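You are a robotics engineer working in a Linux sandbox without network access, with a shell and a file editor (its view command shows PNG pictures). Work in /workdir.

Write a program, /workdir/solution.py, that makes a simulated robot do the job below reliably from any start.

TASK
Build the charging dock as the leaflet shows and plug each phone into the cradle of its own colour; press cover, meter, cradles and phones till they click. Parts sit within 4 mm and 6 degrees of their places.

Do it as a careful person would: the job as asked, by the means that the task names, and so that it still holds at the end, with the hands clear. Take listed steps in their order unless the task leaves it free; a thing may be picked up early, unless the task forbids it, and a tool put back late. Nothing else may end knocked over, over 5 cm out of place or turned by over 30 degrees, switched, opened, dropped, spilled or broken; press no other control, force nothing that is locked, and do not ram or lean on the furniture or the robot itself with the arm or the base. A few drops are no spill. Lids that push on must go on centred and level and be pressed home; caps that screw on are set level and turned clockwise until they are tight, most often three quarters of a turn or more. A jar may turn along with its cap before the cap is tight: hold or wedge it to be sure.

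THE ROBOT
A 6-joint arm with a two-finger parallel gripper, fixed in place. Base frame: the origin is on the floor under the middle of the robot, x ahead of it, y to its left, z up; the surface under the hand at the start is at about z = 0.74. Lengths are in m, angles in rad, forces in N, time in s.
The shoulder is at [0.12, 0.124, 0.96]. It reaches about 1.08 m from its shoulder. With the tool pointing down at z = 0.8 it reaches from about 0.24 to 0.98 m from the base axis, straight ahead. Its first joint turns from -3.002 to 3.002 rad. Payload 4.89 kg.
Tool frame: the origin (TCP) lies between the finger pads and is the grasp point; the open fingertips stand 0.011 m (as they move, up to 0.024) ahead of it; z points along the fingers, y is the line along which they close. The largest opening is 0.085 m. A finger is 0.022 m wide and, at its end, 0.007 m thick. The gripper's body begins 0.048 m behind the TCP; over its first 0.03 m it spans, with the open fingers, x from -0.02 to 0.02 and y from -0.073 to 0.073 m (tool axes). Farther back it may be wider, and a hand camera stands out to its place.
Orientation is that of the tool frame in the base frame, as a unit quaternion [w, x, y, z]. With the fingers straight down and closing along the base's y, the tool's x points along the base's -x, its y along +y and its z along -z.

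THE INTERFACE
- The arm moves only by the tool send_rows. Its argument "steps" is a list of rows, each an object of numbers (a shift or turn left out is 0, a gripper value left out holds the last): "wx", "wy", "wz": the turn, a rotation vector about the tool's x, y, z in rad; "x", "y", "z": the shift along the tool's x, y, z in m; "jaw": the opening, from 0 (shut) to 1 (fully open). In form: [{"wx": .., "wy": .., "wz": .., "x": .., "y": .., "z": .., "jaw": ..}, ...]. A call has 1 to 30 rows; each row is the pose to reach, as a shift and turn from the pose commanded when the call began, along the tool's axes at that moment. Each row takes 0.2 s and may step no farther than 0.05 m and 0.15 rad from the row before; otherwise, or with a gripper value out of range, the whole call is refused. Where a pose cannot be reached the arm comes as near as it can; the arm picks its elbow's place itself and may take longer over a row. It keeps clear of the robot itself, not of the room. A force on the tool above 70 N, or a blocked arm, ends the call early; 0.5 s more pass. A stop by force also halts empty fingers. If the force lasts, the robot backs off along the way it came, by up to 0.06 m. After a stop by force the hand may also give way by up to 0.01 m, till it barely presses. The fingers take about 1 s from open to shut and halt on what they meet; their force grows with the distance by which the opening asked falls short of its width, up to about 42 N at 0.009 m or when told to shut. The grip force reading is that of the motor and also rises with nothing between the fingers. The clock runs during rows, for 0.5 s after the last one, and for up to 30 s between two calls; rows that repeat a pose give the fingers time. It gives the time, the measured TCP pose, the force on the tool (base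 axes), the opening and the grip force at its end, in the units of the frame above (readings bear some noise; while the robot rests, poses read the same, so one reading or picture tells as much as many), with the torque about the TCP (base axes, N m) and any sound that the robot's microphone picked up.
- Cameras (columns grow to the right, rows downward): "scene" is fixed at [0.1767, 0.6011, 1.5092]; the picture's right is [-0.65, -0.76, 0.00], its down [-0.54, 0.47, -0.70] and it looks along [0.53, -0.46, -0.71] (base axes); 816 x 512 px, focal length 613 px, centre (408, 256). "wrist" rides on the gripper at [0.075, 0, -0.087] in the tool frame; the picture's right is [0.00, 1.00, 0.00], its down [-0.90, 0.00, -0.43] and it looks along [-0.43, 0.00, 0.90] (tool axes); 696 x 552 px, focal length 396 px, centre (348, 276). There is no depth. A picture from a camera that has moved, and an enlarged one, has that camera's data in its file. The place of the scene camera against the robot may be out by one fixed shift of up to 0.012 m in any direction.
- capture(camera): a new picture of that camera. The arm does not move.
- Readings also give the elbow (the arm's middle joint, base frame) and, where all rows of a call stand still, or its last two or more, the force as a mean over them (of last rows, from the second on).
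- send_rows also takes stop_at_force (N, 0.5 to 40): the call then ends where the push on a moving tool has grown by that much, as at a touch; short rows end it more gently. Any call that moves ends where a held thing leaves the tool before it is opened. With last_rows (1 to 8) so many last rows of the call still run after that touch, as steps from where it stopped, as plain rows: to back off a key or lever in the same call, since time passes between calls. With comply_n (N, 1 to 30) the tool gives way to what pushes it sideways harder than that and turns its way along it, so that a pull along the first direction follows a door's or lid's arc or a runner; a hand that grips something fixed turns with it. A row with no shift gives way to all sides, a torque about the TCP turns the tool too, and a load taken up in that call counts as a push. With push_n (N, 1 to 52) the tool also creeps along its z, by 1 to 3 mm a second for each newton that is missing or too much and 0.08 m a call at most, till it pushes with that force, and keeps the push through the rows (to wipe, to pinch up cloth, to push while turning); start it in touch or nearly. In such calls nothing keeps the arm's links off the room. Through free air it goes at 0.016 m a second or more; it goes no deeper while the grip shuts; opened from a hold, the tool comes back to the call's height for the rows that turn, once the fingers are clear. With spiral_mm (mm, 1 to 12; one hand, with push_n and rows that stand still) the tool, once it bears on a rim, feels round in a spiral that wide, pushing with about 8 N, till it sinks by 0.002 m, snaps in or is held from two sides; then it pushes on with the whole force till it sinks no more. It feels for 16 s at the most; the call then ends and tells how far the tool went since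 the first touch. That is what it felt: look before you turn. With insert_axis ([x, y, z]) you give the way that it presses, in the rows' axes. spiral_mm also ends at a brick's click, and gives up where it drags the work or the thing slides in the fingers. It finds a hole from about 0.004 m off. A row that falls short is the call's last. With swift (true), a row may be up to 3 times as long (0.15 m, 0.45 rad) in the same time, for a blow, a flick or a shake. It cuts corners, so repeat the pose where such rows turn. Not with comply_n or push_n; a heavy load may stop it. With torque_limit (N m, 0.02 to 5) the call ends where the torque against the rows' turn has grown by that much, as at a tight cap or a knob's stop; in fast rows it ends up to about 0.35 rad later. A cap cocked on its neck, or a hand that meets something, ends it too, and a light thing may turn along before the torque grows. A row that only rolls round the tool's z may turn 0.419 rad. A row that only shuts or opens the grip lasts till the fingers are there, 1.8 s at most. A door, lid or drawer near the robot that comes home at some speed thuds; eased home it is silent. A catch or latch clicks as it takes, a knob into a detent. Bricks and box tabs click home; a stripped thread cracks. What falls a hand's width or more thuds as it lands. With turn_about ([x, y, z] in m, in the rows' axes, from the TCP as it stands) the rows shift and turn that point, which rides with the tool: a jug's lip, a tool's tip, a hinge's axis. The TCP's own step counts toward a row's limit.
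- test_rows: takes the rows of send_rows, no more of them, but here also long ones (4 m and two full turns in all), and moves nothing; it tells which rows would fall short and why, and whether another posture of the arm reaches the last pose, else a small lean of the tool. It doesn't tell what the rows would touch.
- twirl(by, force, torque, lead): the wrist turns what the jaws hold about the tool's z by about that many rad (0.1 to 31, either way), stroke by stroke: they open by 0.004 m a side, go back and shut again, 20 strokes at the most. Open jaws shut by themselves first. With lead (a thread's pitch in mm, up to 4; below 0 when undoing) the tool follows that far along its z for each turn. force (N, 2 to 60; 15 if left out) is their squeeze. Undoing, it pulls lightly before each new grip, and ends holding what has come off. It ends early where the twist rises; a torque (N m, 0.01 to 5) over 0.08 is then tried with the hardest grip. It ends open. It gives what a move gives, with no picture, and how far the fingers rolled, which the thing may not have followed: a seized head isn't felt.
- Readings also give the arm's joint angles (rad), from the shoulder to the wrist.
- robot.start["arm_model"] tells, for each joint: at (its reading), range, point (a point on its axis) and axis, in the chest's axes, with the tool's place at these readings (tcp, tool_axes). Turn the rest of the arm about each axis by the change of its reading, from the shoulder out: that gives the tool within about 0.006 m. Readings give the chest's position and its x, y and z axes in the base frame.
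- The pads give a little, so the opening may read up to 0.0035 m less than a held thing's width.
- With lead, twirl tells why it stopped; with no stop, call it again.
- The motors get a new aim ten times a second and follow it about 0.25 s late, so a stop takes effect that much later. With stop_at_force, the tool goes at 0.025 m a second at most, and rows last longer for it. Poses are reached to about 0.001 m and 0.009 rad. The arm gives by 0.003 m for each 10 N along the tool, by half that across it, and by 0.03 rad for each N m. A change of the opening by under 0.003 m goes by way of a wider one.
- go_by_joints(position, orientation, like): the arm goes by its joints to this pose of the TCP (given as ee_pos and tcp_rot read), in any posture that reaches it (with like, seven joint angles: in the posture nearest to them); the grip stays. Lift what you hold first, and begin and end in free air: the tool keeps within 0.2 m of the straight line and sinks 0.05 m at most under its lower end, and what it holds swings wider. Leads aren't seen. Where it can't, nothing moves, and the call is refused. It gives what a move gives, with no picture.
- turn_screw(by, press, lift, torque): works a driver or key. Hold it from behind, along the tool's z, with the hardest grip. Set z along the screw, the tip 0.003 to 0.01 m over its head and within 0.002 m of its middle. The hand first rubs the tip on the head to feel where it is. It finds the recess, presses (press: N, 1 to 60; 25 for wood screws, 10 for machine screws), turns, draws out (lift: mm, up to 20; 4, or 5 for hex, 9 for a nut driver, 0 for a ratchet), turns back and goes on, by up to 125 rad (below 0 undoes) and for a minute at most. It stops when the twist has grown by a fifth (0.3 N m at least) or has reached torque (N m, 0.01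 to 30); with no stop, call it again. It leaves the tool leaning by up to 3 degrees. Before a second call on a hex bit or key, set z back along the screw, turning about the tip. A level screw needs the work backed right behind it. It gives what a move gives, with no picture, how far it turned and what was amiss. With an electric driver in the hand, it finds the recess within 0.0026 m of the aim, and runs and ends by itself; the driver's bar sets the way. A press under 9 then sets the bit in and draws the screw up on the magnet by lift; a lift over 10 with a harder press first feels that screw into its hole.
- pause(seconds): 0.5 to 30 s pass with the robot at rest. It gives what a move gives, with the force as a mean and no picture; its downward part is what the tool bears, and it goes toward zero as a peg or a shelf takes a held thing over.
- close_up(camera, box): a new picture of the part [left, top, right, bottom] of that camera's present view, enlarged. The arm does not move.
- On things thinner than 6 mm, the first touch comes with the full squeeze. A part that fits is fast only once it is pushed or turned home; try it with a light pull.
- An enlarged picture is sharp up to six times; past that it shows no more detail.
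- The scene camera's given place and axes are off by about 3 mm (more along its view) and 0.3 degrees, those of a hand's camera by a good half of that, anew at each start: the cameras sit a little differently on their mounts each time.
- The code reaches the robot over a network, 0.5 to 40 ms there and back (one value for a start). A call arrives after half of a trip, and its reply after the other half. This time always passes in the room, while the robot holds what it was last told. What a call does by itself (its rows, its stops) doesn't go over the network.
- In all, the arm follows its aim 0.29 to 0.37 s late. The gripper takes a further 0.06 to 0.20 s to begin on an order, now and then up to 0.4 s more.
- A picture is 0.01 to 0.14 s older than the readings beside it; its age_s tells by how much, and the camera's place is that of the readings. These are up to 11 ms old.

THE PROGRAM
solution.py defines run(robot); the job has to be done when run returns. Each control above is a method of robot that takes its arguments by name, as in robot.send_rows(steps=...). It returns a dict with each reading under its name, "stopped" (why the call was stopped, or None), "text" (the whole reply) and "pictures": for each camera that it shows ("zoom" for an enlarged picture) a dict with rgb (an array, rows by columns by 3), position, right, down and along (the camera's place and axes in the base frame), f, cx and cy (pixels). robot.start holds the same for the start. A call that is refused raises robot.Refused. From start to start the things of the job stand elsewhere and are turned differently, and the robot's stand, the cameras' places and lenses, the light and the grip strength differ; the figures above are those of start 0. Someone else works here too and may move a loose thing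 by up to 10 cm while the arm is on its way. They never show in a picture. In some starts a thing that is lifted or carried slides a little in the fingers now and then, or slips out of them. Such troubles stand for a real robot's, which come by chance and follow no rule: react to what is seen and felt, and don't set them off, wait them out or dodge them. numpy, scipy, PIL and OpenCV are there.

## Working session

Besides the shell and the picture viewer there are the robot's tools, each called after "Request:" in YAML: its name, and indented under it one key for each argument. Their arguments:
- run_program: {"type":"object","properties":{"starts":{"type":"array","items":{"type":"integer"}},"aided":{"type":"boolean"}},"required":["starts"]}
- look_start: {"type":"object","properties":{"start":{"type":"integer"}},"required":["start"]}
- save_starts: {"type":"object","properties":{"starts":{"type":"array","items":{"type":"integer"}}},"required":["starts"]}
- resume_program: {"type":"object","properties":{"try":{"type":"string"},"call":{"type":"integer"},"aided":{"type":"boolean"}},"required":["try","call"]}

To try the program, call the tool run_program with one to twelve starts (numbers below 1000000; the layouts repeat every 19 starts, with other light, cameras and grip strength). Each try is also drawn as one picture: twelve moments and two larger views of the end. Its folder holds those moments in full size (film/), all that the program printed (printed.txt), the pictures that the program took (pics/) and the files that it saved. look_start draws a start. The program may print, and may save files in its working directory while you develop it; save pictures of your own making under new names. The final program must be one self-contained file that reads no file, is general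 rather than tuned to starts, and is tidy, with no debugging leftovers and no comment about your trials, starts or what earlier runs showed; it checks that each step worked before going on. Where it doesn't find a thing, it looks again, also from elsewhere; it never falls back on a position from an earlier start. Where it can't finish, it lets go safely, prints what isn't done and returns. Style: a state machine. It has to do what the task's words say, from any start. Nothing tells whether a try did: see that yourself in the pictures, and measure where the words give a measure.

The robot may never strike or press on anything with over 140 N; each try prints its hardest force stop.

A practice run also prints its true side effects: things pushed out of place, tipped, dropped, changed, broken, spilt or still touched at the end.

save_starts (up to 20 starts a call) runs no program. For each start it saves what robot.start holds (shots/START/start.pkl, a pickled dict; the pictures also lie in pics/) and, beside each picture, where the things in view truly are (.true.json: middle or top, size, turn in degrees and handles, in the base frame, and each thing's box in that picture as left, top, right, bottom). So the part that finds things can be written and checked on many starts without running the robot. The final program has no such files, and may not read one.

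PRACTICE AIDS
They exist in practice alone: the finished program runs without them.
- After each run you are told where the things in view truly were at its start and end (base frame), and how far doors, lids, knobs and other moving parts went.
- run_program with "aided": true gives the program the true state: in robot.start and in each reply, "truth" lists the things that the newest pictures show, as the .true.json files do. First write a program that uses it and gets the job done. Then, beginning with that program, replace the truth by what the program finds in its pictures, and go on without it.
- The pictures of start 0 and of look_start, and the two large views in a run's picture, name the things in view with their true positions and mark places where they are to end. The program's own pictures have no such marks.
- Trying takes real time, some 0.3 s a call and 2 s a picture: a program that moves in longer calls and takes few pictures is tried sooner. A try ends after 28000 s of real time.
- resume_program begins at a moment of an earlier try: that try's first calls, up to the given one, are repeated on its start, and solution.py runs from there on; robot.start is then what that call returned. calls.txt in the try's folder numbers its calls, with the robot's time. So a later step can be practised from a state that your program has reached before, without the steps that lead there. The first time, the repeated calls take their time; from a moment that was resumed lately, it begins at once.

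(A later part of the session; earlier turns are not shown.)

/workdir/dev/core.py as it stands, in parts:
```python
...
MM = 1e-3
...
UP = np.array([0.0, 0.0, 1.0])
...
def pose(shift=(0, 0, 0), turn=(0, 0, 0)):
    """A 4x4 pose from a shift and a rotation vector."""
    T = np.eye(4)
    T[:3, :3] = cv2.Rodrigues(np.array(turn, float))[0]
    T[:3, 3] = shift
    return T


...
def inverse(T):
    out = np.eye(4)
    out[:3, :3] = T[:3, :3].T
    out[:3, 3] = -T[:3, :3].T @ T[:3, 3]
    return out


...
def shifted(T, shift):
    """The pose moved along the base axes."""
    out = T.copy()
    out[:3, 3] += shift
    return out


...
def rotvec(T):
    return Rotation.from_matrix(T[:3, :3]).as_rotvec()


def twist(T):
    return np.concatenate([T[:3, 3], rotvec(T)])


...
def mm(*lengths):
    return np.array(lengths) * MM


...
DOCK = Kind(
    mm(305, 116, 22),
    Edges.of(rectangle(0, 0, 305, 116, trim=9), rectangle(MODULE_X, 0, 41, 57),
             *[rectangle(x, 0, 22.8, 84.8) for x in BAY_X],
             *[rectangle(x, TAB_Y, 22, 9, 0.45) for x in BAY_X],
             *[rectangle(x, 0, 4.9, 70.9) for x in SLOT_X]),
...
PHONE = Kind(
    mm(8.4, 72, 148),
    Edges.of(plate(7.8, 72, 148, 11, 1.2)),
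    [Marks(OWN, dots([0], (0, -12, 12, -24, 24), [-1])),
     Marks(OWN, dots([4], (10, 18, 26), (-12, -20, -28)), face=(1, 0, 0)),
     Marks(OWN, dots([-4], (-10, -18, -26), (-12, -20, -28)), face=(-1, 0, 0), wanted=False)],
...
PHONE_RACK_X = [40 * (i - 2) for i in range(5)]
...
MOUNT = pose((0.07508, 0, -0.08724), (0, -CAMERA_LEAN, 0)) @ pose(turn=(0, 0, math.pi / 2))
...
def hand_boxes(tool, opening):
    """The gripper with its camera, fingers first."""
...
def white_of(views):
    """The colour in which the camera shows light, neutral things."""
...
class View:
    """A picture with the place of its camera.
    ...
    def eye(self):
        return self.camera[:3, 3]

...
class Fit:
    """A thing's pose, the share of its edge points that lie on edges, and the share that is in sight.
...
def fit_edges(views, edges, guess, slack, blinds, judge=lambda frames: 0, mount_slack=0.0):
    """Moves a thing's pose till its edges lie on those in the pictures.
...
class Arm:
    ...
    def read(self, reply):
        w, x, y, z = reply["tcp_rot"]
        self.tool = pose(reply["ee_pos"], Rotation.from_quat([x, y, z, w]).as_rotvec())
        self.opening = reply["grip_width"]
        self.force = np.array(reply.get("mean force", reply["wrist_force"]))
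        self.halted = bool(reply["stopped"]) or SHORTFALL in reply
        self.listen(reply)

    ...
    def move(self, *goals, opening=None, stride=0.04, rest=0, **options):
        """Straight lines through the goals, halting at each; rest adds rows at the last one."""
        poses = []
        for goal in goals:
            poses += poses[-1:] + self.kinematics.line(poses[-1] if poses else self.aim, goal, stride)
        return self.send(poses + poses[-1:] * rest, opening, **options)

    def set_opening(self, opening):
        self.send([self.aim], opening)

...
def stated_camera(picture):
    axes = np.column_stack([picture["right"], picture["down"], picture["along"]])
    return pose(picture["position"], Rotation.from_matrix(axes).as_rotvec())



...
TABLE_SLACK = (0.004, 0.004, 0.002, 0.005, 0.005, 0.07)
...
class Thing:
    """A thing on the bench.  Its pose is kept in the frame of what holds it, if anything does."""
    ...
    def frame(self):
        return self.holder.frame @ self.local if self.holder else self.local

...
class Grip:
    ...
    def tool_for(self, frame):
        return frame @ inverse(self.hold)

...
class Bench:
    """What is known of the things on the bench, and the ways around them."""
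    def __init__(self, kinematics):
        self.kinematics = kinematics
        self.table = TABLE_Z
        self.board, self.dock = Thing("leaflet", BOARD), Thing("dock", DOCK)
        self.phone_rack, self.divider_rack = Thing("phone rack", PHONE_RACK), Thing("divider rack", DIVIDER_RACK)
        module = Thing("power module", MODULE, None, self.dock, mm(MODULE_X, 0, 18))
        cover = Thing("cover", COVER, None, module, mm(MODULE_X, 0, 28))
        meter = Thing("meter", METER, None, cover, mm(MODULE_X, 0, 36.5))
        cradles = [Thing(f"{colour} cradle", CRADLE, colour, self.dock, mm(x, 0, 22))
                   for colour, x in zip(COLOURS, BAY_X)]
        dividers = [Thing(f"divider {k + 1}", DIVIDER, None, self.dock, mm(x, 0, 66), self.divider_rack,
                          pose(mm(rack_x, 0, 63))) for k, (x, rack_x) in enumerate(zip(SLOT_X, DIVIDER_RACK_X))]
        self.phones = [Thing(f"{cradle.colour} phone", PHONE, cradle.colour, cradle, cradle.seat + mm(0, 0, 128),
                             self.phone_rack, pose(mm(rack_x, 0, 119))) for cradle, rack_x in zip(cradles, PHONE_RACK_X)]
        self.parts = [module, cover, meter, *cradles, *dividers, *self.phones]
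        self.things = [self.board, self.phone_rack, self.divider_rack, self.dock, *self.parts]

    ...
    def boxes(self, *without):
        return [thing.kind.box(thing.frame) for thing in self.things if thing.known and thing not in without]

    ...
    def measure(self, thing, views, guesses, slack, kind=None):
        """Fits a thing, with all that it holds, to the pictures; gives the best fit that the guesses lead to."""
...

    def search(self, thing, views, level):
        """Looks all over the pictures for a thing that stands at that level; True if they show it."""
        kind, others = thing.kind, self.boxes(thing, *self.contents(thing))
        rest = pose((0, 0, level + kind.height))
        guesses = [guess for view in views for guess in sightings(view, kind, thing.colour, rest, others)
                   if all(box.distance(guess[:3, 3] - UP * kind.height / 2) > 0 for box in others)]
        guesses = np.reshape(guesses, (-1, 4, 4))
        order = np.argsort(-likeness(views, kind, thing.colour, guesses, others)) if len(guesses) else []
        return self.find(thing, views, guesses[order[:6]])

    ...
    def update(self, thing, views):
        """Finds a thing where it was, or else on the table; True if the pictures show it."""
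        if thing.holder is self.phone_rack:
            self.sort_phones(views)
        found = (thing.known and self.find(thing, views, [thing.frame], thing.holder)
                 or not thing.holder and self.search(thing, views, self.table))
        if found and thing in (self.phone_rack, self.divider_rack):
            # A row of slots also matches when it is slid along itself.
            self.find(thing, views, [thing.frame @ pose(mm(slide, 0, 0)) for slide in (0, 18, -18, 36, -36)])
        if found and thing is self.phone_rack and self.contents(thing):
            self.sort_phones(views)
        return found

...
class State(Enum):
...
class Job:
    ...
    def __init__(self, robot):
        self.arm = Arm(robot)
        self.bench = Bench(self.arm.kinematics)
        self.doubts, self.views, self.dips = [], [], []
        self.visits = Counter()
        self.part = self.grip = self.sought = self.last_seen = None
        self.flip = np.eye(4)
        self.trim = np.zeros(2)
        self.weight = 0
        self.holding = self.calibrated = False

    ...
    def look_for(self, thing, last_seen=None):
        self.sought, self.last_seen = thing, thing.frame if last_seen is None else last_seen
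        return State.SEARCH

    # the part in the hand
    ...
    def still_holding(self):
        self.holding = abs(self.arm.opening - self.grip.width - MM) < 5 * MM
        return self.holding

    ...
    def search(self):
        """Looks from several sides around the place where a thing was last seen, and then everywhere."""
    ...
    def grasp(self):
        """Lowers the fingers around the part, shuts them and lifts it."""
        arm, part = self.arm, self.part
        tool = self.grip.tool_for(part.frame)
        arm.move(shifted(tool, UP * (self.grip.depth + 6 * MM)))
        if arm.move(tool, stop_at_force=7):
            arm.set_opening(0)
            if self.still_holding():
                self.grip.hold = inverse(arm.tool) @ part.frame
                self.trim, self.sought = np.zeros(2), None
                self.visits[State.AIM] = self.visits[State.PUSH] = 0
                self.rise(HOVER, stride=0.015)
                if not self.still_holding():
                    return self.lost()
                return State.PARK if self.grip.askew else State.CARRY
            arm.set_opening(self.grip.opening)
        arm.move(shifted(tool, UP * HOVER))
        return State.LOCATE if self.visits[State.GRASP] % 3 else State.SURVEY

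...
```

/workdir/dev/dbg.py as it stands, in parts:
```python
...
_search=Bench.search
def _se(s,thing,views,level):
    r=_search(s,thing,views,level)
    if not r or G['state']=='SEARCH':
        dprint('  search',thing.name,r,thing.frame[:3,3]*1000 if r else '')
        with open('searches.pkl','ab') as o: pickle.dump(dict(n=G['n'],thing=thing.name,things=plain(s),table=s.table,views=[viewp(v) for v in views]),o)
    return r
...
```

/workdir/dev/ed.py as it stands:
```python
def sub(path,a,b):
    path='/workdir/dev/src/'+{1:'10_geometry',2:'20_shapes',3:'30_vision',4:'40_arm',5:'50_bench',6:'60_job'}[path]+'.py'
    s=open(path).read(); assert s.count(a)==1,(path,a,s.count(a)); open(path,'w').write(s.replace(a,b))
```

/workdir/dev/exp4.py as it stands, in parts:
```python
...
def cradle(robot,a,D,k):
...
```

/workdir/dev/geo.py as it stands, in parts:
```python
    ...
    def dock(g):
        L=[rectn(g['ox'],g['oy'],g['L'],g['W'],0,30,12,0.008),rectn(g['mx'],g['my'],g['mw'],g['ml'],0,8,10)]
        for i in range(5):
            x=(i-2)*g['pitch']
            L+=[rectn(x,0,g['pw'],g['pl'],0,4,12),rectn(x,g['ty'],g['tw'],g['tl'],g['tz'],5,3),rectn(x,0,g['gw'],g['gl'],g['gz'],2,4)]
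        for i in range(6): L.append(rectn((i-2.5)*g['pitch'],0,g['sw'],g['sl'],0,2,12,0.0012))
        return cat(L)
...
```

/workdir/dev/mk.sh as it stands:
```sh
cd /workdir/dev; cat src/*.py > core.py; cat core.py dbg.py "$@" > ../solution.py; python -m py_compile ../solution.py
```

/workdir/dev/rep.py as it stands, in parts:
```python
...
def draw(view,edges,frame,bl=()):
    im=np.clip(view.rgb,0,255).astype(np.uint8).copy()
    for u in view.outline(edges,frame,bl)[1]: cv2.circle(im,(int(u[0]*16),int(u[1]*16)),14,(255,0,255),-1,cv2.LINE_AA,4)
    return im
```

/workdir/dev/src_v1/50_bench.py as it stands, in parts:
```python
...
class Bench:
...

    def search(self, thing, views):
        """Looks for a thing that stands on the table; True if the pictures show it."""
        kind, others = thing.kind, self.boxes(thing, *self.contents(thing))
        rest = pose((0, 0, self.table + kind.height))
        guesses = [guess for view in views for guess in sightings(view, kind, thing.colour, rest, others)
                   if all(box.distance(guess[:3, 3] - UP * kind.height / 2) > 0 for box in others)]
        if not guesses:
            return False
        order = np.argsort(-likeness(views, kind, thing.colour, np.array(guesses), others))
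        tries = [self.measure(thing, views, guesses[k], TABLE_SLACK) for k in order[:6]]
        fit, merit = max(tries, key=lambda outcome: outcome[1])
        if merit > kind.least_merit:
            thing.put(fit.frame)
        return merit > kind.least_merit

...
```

```bash
cd /workdir/dev; export OMP_NUM_THREADS=1; cat > t_cal.py <<'EOF'
from rep import *
import json,sys,time
def load(run):
    P=sorted(glob.glob(run+'/pics/*.png'))[2:]
    vs=[];
    for p in P:
        j=json.load(open(p[:-3]+'json')); j['rgb']=cv2.imread(p)[...,::-1]
        z='zoom' in p
        if not z and vs and vs[-1][0]: break
        cam=stated_camera(j); tool=cam@inverse(MOUNT)
        vs.append((z,View(j,cam,hand_boxes(tool,0.085)[:9])))
    S=[v for z,v in vs if not z]; C=[v for z,v in vs if z]
    w=white_of(S)
    for v in S+C: v.white=w
    return S,C
if __name__=='__main__':
    run='/workdir/runs/032_start97'
    S,C=load(run); b=Bench(None)
    for t in b.things[:4]: b.update(t,S)
    print(tw:=twist(b.dock.frame)*1000)
    cams=[v.camera for v in C]
    slack=(0.003,)*3+(0.02,)*3
    g=b.dock.frame
    for k in range(3):
        f=fit_edges(C,DOCK.edges,g,slack,b.boxes(b.dock),mount_slack=0.003)
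        print(twist(f.mount)*1000,f.support,twist(f.frame)*1000)
        if k==0: cv2.imwrite('/tmp/s.png',np.hstack([draw(v,DOCK.edges,f.frame) for v in C[:2]])[...,::-1])
        g=f.frame
EOF
python t_cal.py
```

```text
[456.7 196.2 765.   -2.6  -4.8  89.7]
[ 0.7  1.5 -3.6  0.4  0.8  0.5] 0.62921541929245 [458.7 198.8 769.4  -4.   -3.1  87.5]
[-0.   0.2 -0.1  0.5  0.1  0.3] 0.6281180381774902 [458.7 198.8 769.5  -4.   -2.9  87.2]
[-0.   0.1 -0.   0.3 -0.   0.2] 0.629073441028595 [458.7 198.8 769.5  -4.   -2.9  87. ]
```

View /tmp/s.png

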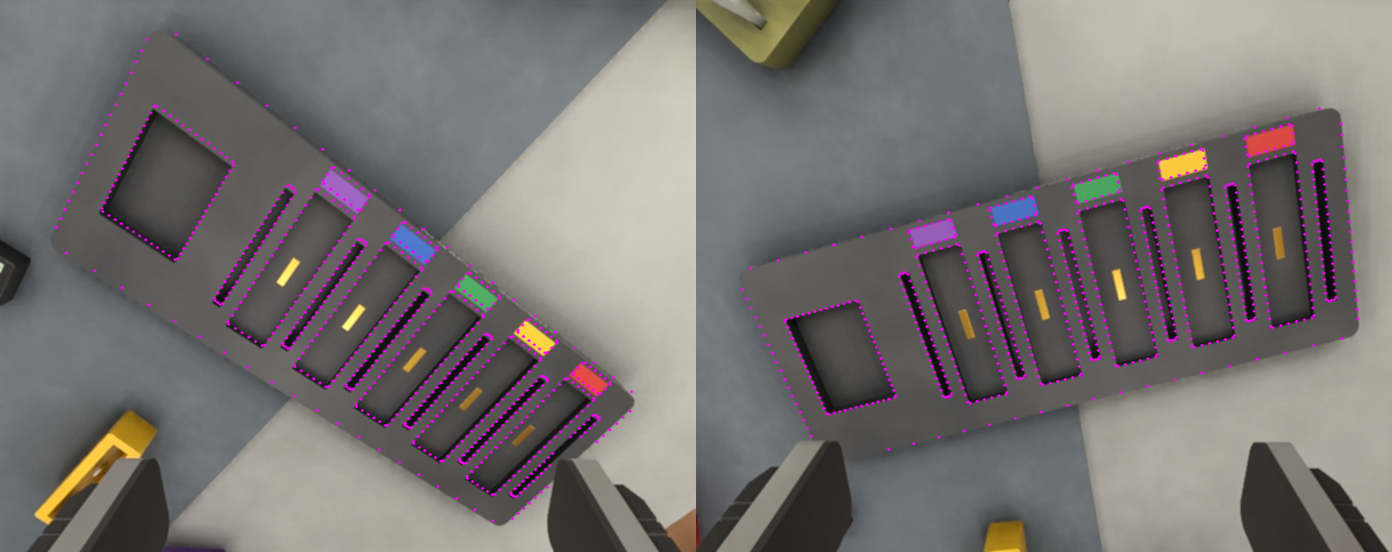

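```bash
cd /workdir/dev; export OMP_NUM_THREADS=1; cat > t_cal2.py <<'EOF'
from t_cal import *
slack=(0.003,)*3+(0.02,)*3
def old(C,b):
    f=fit_edges(C,DOCK.edges,b.dock.frame,slack,b.boxes(b.dock),mount_slack=0.003); return f,f.mount
def new(C,b):
    fits=[b.measure(b.dock,[v],[b.dock.frame],(0.005,0.005,0.003,0.005,0.005,0.02)) for v in C]
    rows=[np.hstack([np.eye(3),-v.camera[:3,:3]]) for v in C]
    A=np.vstack([*rows,0.15*np.eye(6)[3:]]); y=np.concatenate([f.frame[:3,3] for f in fits]+[np.zeros(3)])
    place,shift=np.linalg.lstsq(A,y,rcond=None)[0].reshape(2,3)
    for v in C: v.camera=v.camera@pose(shift)
    g=max(fits,key=lambda f:f.merit).frame.copy(); g[:3,3]=place
    f=fit_edges(C,DOCK.edges,g,(0.001,)*3+(0.005,)*3,b.boxes(b.dock),mount_slack=0.003)
    f.singles=min(x.support for x in fits)
    return f,pose(shift)@f.mount
rng=np.random.default_rng(int(sys.argv[2]))
for run in sorted(glob.glob('/workdir/runs/'+sys.argv[1])):
    if not glob.glob(run+'/pics/*.png'): continue
    S,C=load(run); b=Bench(None); 
    if not b.update(b.dock,S): print(run,'no dock'); continue
    cams=[v.camera for v in C]; out=[]
    for k in range(3):
        E=pose(rng.normal(size=3)*0.002*(k>0),rng.normal(size=3)*0.003*(k>0))
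        for fn in (old,new):
            for v,c in zip(C,cams): v.camera=c@E
            f,M=fn(C,b); out.append('%s %.2f z%.1f'%(fn.__name__[0],f.support,f.frame[2,3]*1000)+(' (%.2f)'%f.singles if fn is new else ''))
            if k==0 and fn is new: m=twist(M)*1000
    print(run[-12:],'|'.join(out),m,flush=True)
EOF
(python t_cal2.py '032*' 0 > /tmp/a.txt &  python t_cal2.py '026*' 1 > /tmp/b.txt; wait); cat /tmp/a.txt /tmp/b.txt
```

```text
032_start100 o 0.99 z763.5|n 0.99 z763.5 (0.99)|o 0.52 z767.4|n 0.99 z763.5 (0.99)|o 0.89 z767.6|n 0.99 z763.5 (0.98) [-0.  -1.3 -1.2  0.8 -1.4  0.8]
032_start101 o 0.99 z764.0|n 0.99 z764.0 (0.98)|o 0.99 z764.0|n 0.99 z764.0 (0.98)|o 0.99 z764.0|n 0.99 z764.0 (0.98) [ 0.1 -1.5  3.2  0.6 -2.  -1. ]
032_start102 o 0.99 z763.2|n 0.99 z763.2 (0.99)|o 0.56 z770.9|n 0.99 z763.2 (0.98)|o 0.50 z764.0|n 0.99 z763.2 (0.99) [-1.5 -1.   1.  -1.4 -1.3  1.8]
032_start103 o 0.99 z762.5|n 0.99 z762.5 (0.99)|o 0.99 z762.4|n 0.99 z762.4 (0.98)|o 0.53 z764.2|n 0.99 z762.4 (0.99) [ 0.3 -2.3  1.7  0.  -0.4  0.4]
032_start104 o 1.00 z763.5|n 1.00 z763.5 (0.99)|o 0.53 z765.5|n 1.00 z763.5 (0.99)|o 1.00 z763.5|n 1.00 z763.5 (0.99) [-1.3 -0.4 -0.   1.1  2.1  0.8]
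/032_start95 o 1.00 z762.6|n 1.00 z762.6 (0.99)|o 0.73 z755.6|n 1.00 z762.6 (0.99)|o 1.00 z762.6|n 1.00 z762.6 (0.99) [-1.7 -0.3 -1.1 -1.7 -2.  -1.7]
/032_start96 o 1.00 z763.7|n 1.00 z763.7 (0.99)|o 1.00 z763.7|n 1.00 z763.7 (0.99)|o 1.00 z763.7|n 1.00 z763.7 (0.99) [-0.5  0.5  2.7  2.8  2.   1. ]
/032_start97 o 0.63 z769.4|n 0.96 z762.2 (0.98)|o 0.95 z762.2|n 0.95 z762.2 (0.98)|o 0.63 z770.7|n 0.95 z762.2 (0.98) [ 2.6 -1.1  3.   0.1  1.7 -0.3]
/032_start98 o 1.00 z763.2|n 1.00 z763.2 (0.99)|o 1.00 z763.2|n 1.00 z763.2 (0.99)|o 1.00 z763.1|n 1.00 z763.2 (0.99) [ 0.7 -0.1 -1.3 -2.4 -0.   0.4]
/032_start99 o 0.99 z762.8|n 0.99 z762.8 (0.98)|o 0.99 z762.8|n 0.99 z762.8 (0.98)|o 0.99 z762.8|n 0.99 z762.8 (0.98) [ 1.  -0.2 -1.9 -2.3  1.8  0.6]
/026_start87 o 0.97 z762.1|n 0.97 z762.0 (0.93)|o 0.97 z762.1|n 0.97 z762.0 (0.93)|o 0.97 z762.1|n 0.97 z762.1 (0.93) [-2.3 -1.   0.4 -0.7 -1.9  0.6]
/026_start88 o 0.99 z763.3|n 0.99 z763.3 (0.99)|o 0.57 z759.9|n 0.99 z763.2 (0.99)|o 0.53 z762.3|n 0.99 z763.3 (0.98) [-1.6  0.7 -1.8  1.9  0.1  0.6]
/026_start89 o 0.99 z763.7|n 0.99 z763.7 (0.99)|o 0.99 z763.7|n 0.99 z763.7 (0.98)|o 0.99 z763.7|n 0.99 z763.7 (0.98) [ 0.6  0.6 -3.  -2.6 -2.5 -0.6]
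/026_start90 o 0.99 z763.7|n 0.99 z763.7 (0.98)|o 0.99 z763.7|n 0.99 z763.7 (0.98)|o 0.99 z763.7|n 0.99 z763.7 (0.98) [ 0.3 -1.5  1.1 -1.4 -1.5  0.1]
/026_start91 o 0.95 z763.6|n 0.95 z763.6 (0.98)|o 0.95 z763.7|n 0.95 z763.7 (0.98)|o 0.95 z763.6|n 0.95 z763.6 (0.98) [-0.   0.1  0.3 -5.9  3.   3. ]
/026_start92 o 0.99 z763.1|n 0.99 z763.1 (0.99)|o 0.99 z763.1|n 0.99 z763.1 (0.99)|o 0.99 z763.1|n 0.99 z763.1 (0.99) [-0.1 -1.5 -0.9  1.1 -1.6 -1.5]
/026_start93 o 0.99 z762.7|n 0.99 z762.7 (0.98)|o 0.99 z762.7|n 0.99 z762.7 (0.98)|o 0.73 z755.6|n 0.99 z762.7 (0.99) [ 0.8 -0.9 -4.6  1.2  0.7 -0.9]
/026_start94 o 1.00 z763.5|n 1.00 z763.5 (0.99)|o 1.00 z763.5|n 1.00 z763.5 (0.99)|o 1.00 z763.5|n 1.00 z763.5 (0.99) [-0.1 -0.7 -1.7  1.5 -2.1 -0.7]
```

```bash
cd /workdir/dev; export OMP_NUM_THREADS=1; cat > e_tmp.py <<'EOF'
from ed import sub
sub(6,'''        slack = (0.003,) * 3 + (0.02,) * 3
        fit = fit_edges(views, DOCK.edges, dock.frame, slack, self.bench.boxes(dock), mount_slack=0.003)
        if len(views) < 3 or fit.support < 0.6:
            return State.SURVEY
''','''        fit = self.bench.fit_mount(views)
        if fit.support < 0.8:
            return State.SURVEY
''')
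sub(5,'''    def measure_at_rest(self''','''    def fit_mount(self, views):
        """Fits the dock and the camera's seat on the hand, starting from the shift that best reconciles the views."""
        singles = {view: self.measure(self.dock, [view], [self.dock.frame], TABLE_SLACK) for view in views}
        views = [view for view in views if singles[view].convincing]
        if len(views) < 3:
            return Fit(self.dock.frame)
        rows = [np.hstack([np.eye(3), -view.camera[:3, :3]]) for view in views] + [0.15 * np.eye(6)[3:]]
        places = [singles[view].frame[:3, 3] for view in views] + [np.zeros(3)]
        place, shift = np.linalg.lstsq(np.vstack(rows), np.concatenate(places), rcond=None)[0].reshape(2, 3)
        for view in views:
            view.camera = view.camera @ pose(shift)
        guess = pose(place, rotvec(singles[views[0]].frame))
        fit = fit_edges(views, DOCK.edges, guess, (0.001,) * 3 + (0.005,) * 3, self.boxes(self.dock), mount_slack=0.003)
        return replace(fit, mount=pose(shift) @ fit.mount)

    def measure_at_rest(self''')
EOF
python e_tmp.py; sh mk.sh; python - <<'EOF'
s=open('t_cal2.py').read()
a=s.index('def new'); b=s.index('rng=')
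s=s[:a]+'''def new(C,b):
    f=b.fit_mount(C); f.singles=0; return f,f.mount
'''+s[b:].replace('for fn in (old,new)','for fn in (new,)')
open('t_cal2.py','w').write(s)
EOF
(python t_cal2.py '032*' 2 > /tmp/a.txt &  python t_cal2.py '02[45]*' 3 > /tmp/b.txt; wait); cat /tmp/a.txt /tmp/b.txt; awk '/LOCATE yellow cradle/{f=1} /LOCATE red cradle/{f=0} f' ../runs/032_start95/log.txt | cut -c1-170 | head -40
```

```text
032_start100 n 0.99 z763.5 (0.00)|n 0.99 z763.5 (0.00)|n 0.99 z763.5 (0.00) [-0.  -1.3 -1.2  0.8 -1.4  0.9]
032_start101 n 0.99 z764.0 (0.00)|n 0.99 z764.0 (0.00)|n 0.99 z764.0 (0.00) [ 0.1 -1.5  3.2  0.6 -2.  -1. ]
032_start102 n 0.99 z763.2 (0.00)|n 0.99 z763.2 (0.00)|n 0.99 z763.2 (0.00) [-1.5 -1.   1.  -1.4 -1.3  1.8]
032_start103 n 0.99 z762.5 (0.00)|n 0.99 z762.4 (0.00)|n 0.99 z762.4 (0.00) [ 0.3 -2.3  1.7  0.  -0.4  0.4]
032_start104 n 1.00 z763.5 (0.00)|n 1.00 z763.5 (0.00)|n 1.00 z763.5 (0.00) [-1.3 -0.4 -0.   1.   2.   0.9]
/032_start95 n 1.00 z762.6 (0.00)|n 1.00 z762.6 (0.00)|n 1.00 z762.6 (0.00) [-1.7 -0.3 -1.1 -1.7 -2.  -1.8]
/032_start96 n 1.00 z763.7 (0.00)|n 1.00 z763.7 (0.00)|n 1.00 z763.7 (0.00) [-0.5  0.5  2.7  2.8  1.9  1.2]
/032_start97 n 0.96 z762.2 (0.00)|n 0.95 z762.2 (0.00)|n 0.96 z762.2 (0.00) [ 2.6 -1.1  3.1  0.1  1.7 -0.1]
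/032_start98 n 1.00 z763.2 (0.00)|n 1.00 z763.2 (0.00)|n 1.00 z763.2 (0.00) [ 0.7 -0.1 -1.3 -2.4 -0.   0.4]
/032_start99 n 0.99 z762.8 (0.00)|n 0.99 z762.8 (0.00)|n 0.99 z762.8 (0.00) [ 1.  -0.2 -1.9 -2.2  1.8  0.6]
[149 t=238] LOCATE yellow cradle
  fit m039 d= yellow cradle [ 1.2 0.4 -1.1 0.7 0.1 1.5] merit 0.98 sup 0.99 seen 0.80
  grip w 22 yaw -3 roll 0.26 pitch 0.00 at [799.4 397.8 769.6] up [ 0.1 0. 100. ] askew
[151 t=243] GRASP 
  grip 24.5 F 24.4 [-0.1 0. 0.3]
[155 t=248] PARK 
  at [793.4 59.3 828.8] [0.6 0.7 0. ]
  >> 157 ["stopped in row 2: the force on the tool changed by as much as was asked; the commanded pose now lies on the row's line, as far along as the tool got", "STOPPED
  at [793.7 59.7 778.6] [ 0. -0.4 0.4]
  at [793.7 59.7 778.6] [0.1 0.2 0.1]
  at [793.3 59.6 830.8] [ 0.5 -0.2 -0.2]
[159 t=256] LOCATE yellow cradle
  fit m040 d= yellow cradle [ 0. -0. 1.1 0.1 -0.1 -9.4] merit 0.90 sup 0.91 seen 0.69
  grip w 22 yaw 41 roll 0.00 pitch 0.00 at [791. 63.9 769.9] up [ 0. 0. 100.] 
[161 t=258] GRASP 
  grip 22.0 F 24.9 [-0. 0. -0.2]
[165 t=264] CARRY 
[166 t=266] ALIGN 
  fit m041 d= dock [-0.1 -0.2 -0. -0. 0.1 0.7] merit 0.77 sup 0.92 seen 0.39
  fit m042 d= yellow cradle [ 0. 0.2 -0.2 0.2 -0.5 0.9] merit 0.91 sup 0.92 seen 0.67
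  fit m043 d= yellow cradle [ 0. 0.2 -0.2 0.2 -1.3 0.9] merit 0.91 sup 0.92 seen 0.67
[171 t=268] AIM 
  cmd [ 0. -0. 9.] is [1. 0.7 9.2] [5 1 3] F [-0.3 -0. -0.4]
  cmd [-0.7 -0.5 9. ] is [1. 0.7 9.3] [5 1 3] F [-0. 0.1 -0.2]
  cmd [-1.4 -1. 9. ] is [-0.2 0.1 9.2] [5 1 3] F [-0.2 0.1 -0.5]
[174 t=273] INSERT 
  cmd [-1.3 -1.1 2.5] is [-0.1 0.2 2.7] [5 1 3] F [-0.2 -0.1 -0.2]
[175 t=274] PRESS 
  cmd [-1.3 -1.1 1. ] is [-0.3 0. 1.7] [5 1 3] F [ 0. 0.1 -0.3]
  cmd [-1.3 -1.1 -0.5] is [-0.4 0.3 0.7] [5 1 3] F [0.2 0.3 2.4]
  >> 178 ['heard: snap']
  cmd [-1.3 -1.1 -2. ] is [-0.1 0.1 -0.1] [3 1 3] F [1.7 0.4 4.7]
[180 t=281] CHECK 
  fit m044 d= dock [ 0. 0.1 0.1 -0.1 0.1 -0.8] merit 0.76 sup 0.91 seen 0.41
  fit m045 d= yellow cradle [-0.1 0. -0. 1. -1. 2.4] merit 0.99 sup 1.00 seen 0.66
```

```bash
cd /workdir/dev; export OMP_NUM_THREADS=1; cp -r src src_v6; cat > e_tmp.py <<'EOF'
from ed import sub
sub(5,'''    def search(self, thing, views, level):
        """Looks all over the pictures for a thing that stands at that level; True if they show it."""
''','''    def search(self, thing, views):
        """Looks all over the pictures for a thing that stands on the table; True if they show it."""
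''')
sub(5,"rest = pose((0, 0, level + kind.height))","rest = pose((0, 0, self.table + kind.height))")
sub(5,"self.search(thing, views, self.table))","self.search(thing, views))")
sub(5,'''        self.phones = [Thing(f"{cradle.colour} phone", PHONE, cradle.colour, cradle, cradle.seat + mm(0, 0, 128),
                             self.phone_rack, pose(mm(rack_x, 0, 119))) for cradle, rack_x in zip(cradles, PHONE_RACK_X)]
''','''        self.phones = [Thing(f"{cradle.colour} phone", PHONE, cradle.colour, cradle, cradle.seat + mm(0, 0, 128),
                             self.phone_rack, pose(mm(x, 0, 119))) for cradle, x in zip(cradles, PHONE_RACK_X)]
''')
sub(6,'''        """Lowers the fingers around the part, shuts them and lifts it."""
        arm, part = self.arm, self.part
        tool = self.grip.tool_for(part.frame)
        arm.move(shifted(tool, UP * (self.grip.depth + 6 * MM)))
        if arm.move(tool, stop_at_force=7):
            arm.set_opening(0)
            if self.still_holding():
                self.grip.hold = inverse(arm.tool) @ part.frame
                self.trim, self.sought = np.zeros(2), None
''','''        """Lowers the fingers around the part, deeper if they have shut over it before, shuts them and lifts it."""
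        arm, part = self.arm, self.part
        tool = self.grip.tool_for(part.frame)
        arm.move(shifted(tool, UP * (self.grip.depth + 6 * MM)))
        if arm.move(shifted(tool, -UP * 2 * MM * min(self.empty_grasps, 3)), stop_at_force=7):
            arm.set_opening(0)
            self.empty_grasps = self.empty_grasps + 1 if arm.opening < 2 * MM else 0
            if self.still_holding():
                self.grip.hold = inverse(arm.tool) @ part.frame
                self.trim, self.sought = np.zeros(2), None
''')
sub(6,"        self.weight = 0\n","        self.weight = self.empty_grasps = 0\n")
sub(6,'''        self.sought, self.last_seen = thing, thing.frame if last_seen is None else last_seen
''','''        self.sought, self.last_seen = thing, thing.frame if last_seen is None else last_seen
        self.empty_grasps = 0
''')
s=open('dbg.py').read().replace('def _se(s,thing,views,level):','def _se(s,thing,views):').replace('_search(s,thing,views,level)','_search(s,thing,views)'); open('dbg.py','w').write(s)
import glob
for f in sorted(glob.glob('src/*.py')):
    t=open(f).read().strip('\n')+'\n'
    open(f,'w').write(t if '10_' in f else '\n\n'+t)
EOF
python e_tmp.py; sh mk.sh; awk 'length>120{print FILENAME":"FNR": "length}' src/*.py; python -m pyflakes core.py 2>&1 | head; python -m pycodestyle --max-line-length=120 core.py 2>&1 | head; python - <<'EOF'
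import re,collections
s=open('core.py').read()
w=collections.Counter(re.findall(r'[A-Za-z_]\w*',s))
print([n for n in set(re.findall(r'def (\w+)',s))|set(re.findall(r'^([A-Z_]+) =',s,re.M))|set(re.findall(r'import (\w+)',s)) if w[n]<2])
EOF
```

```text
python3.13: No module named pyflakes
python3.13: No module named pycodestyle
['calibrate', 'grasp', 'press', 'numpy', 'align', 'locate', 'release', 'finish', 'survey', 'check', 'choose', 'park']
```

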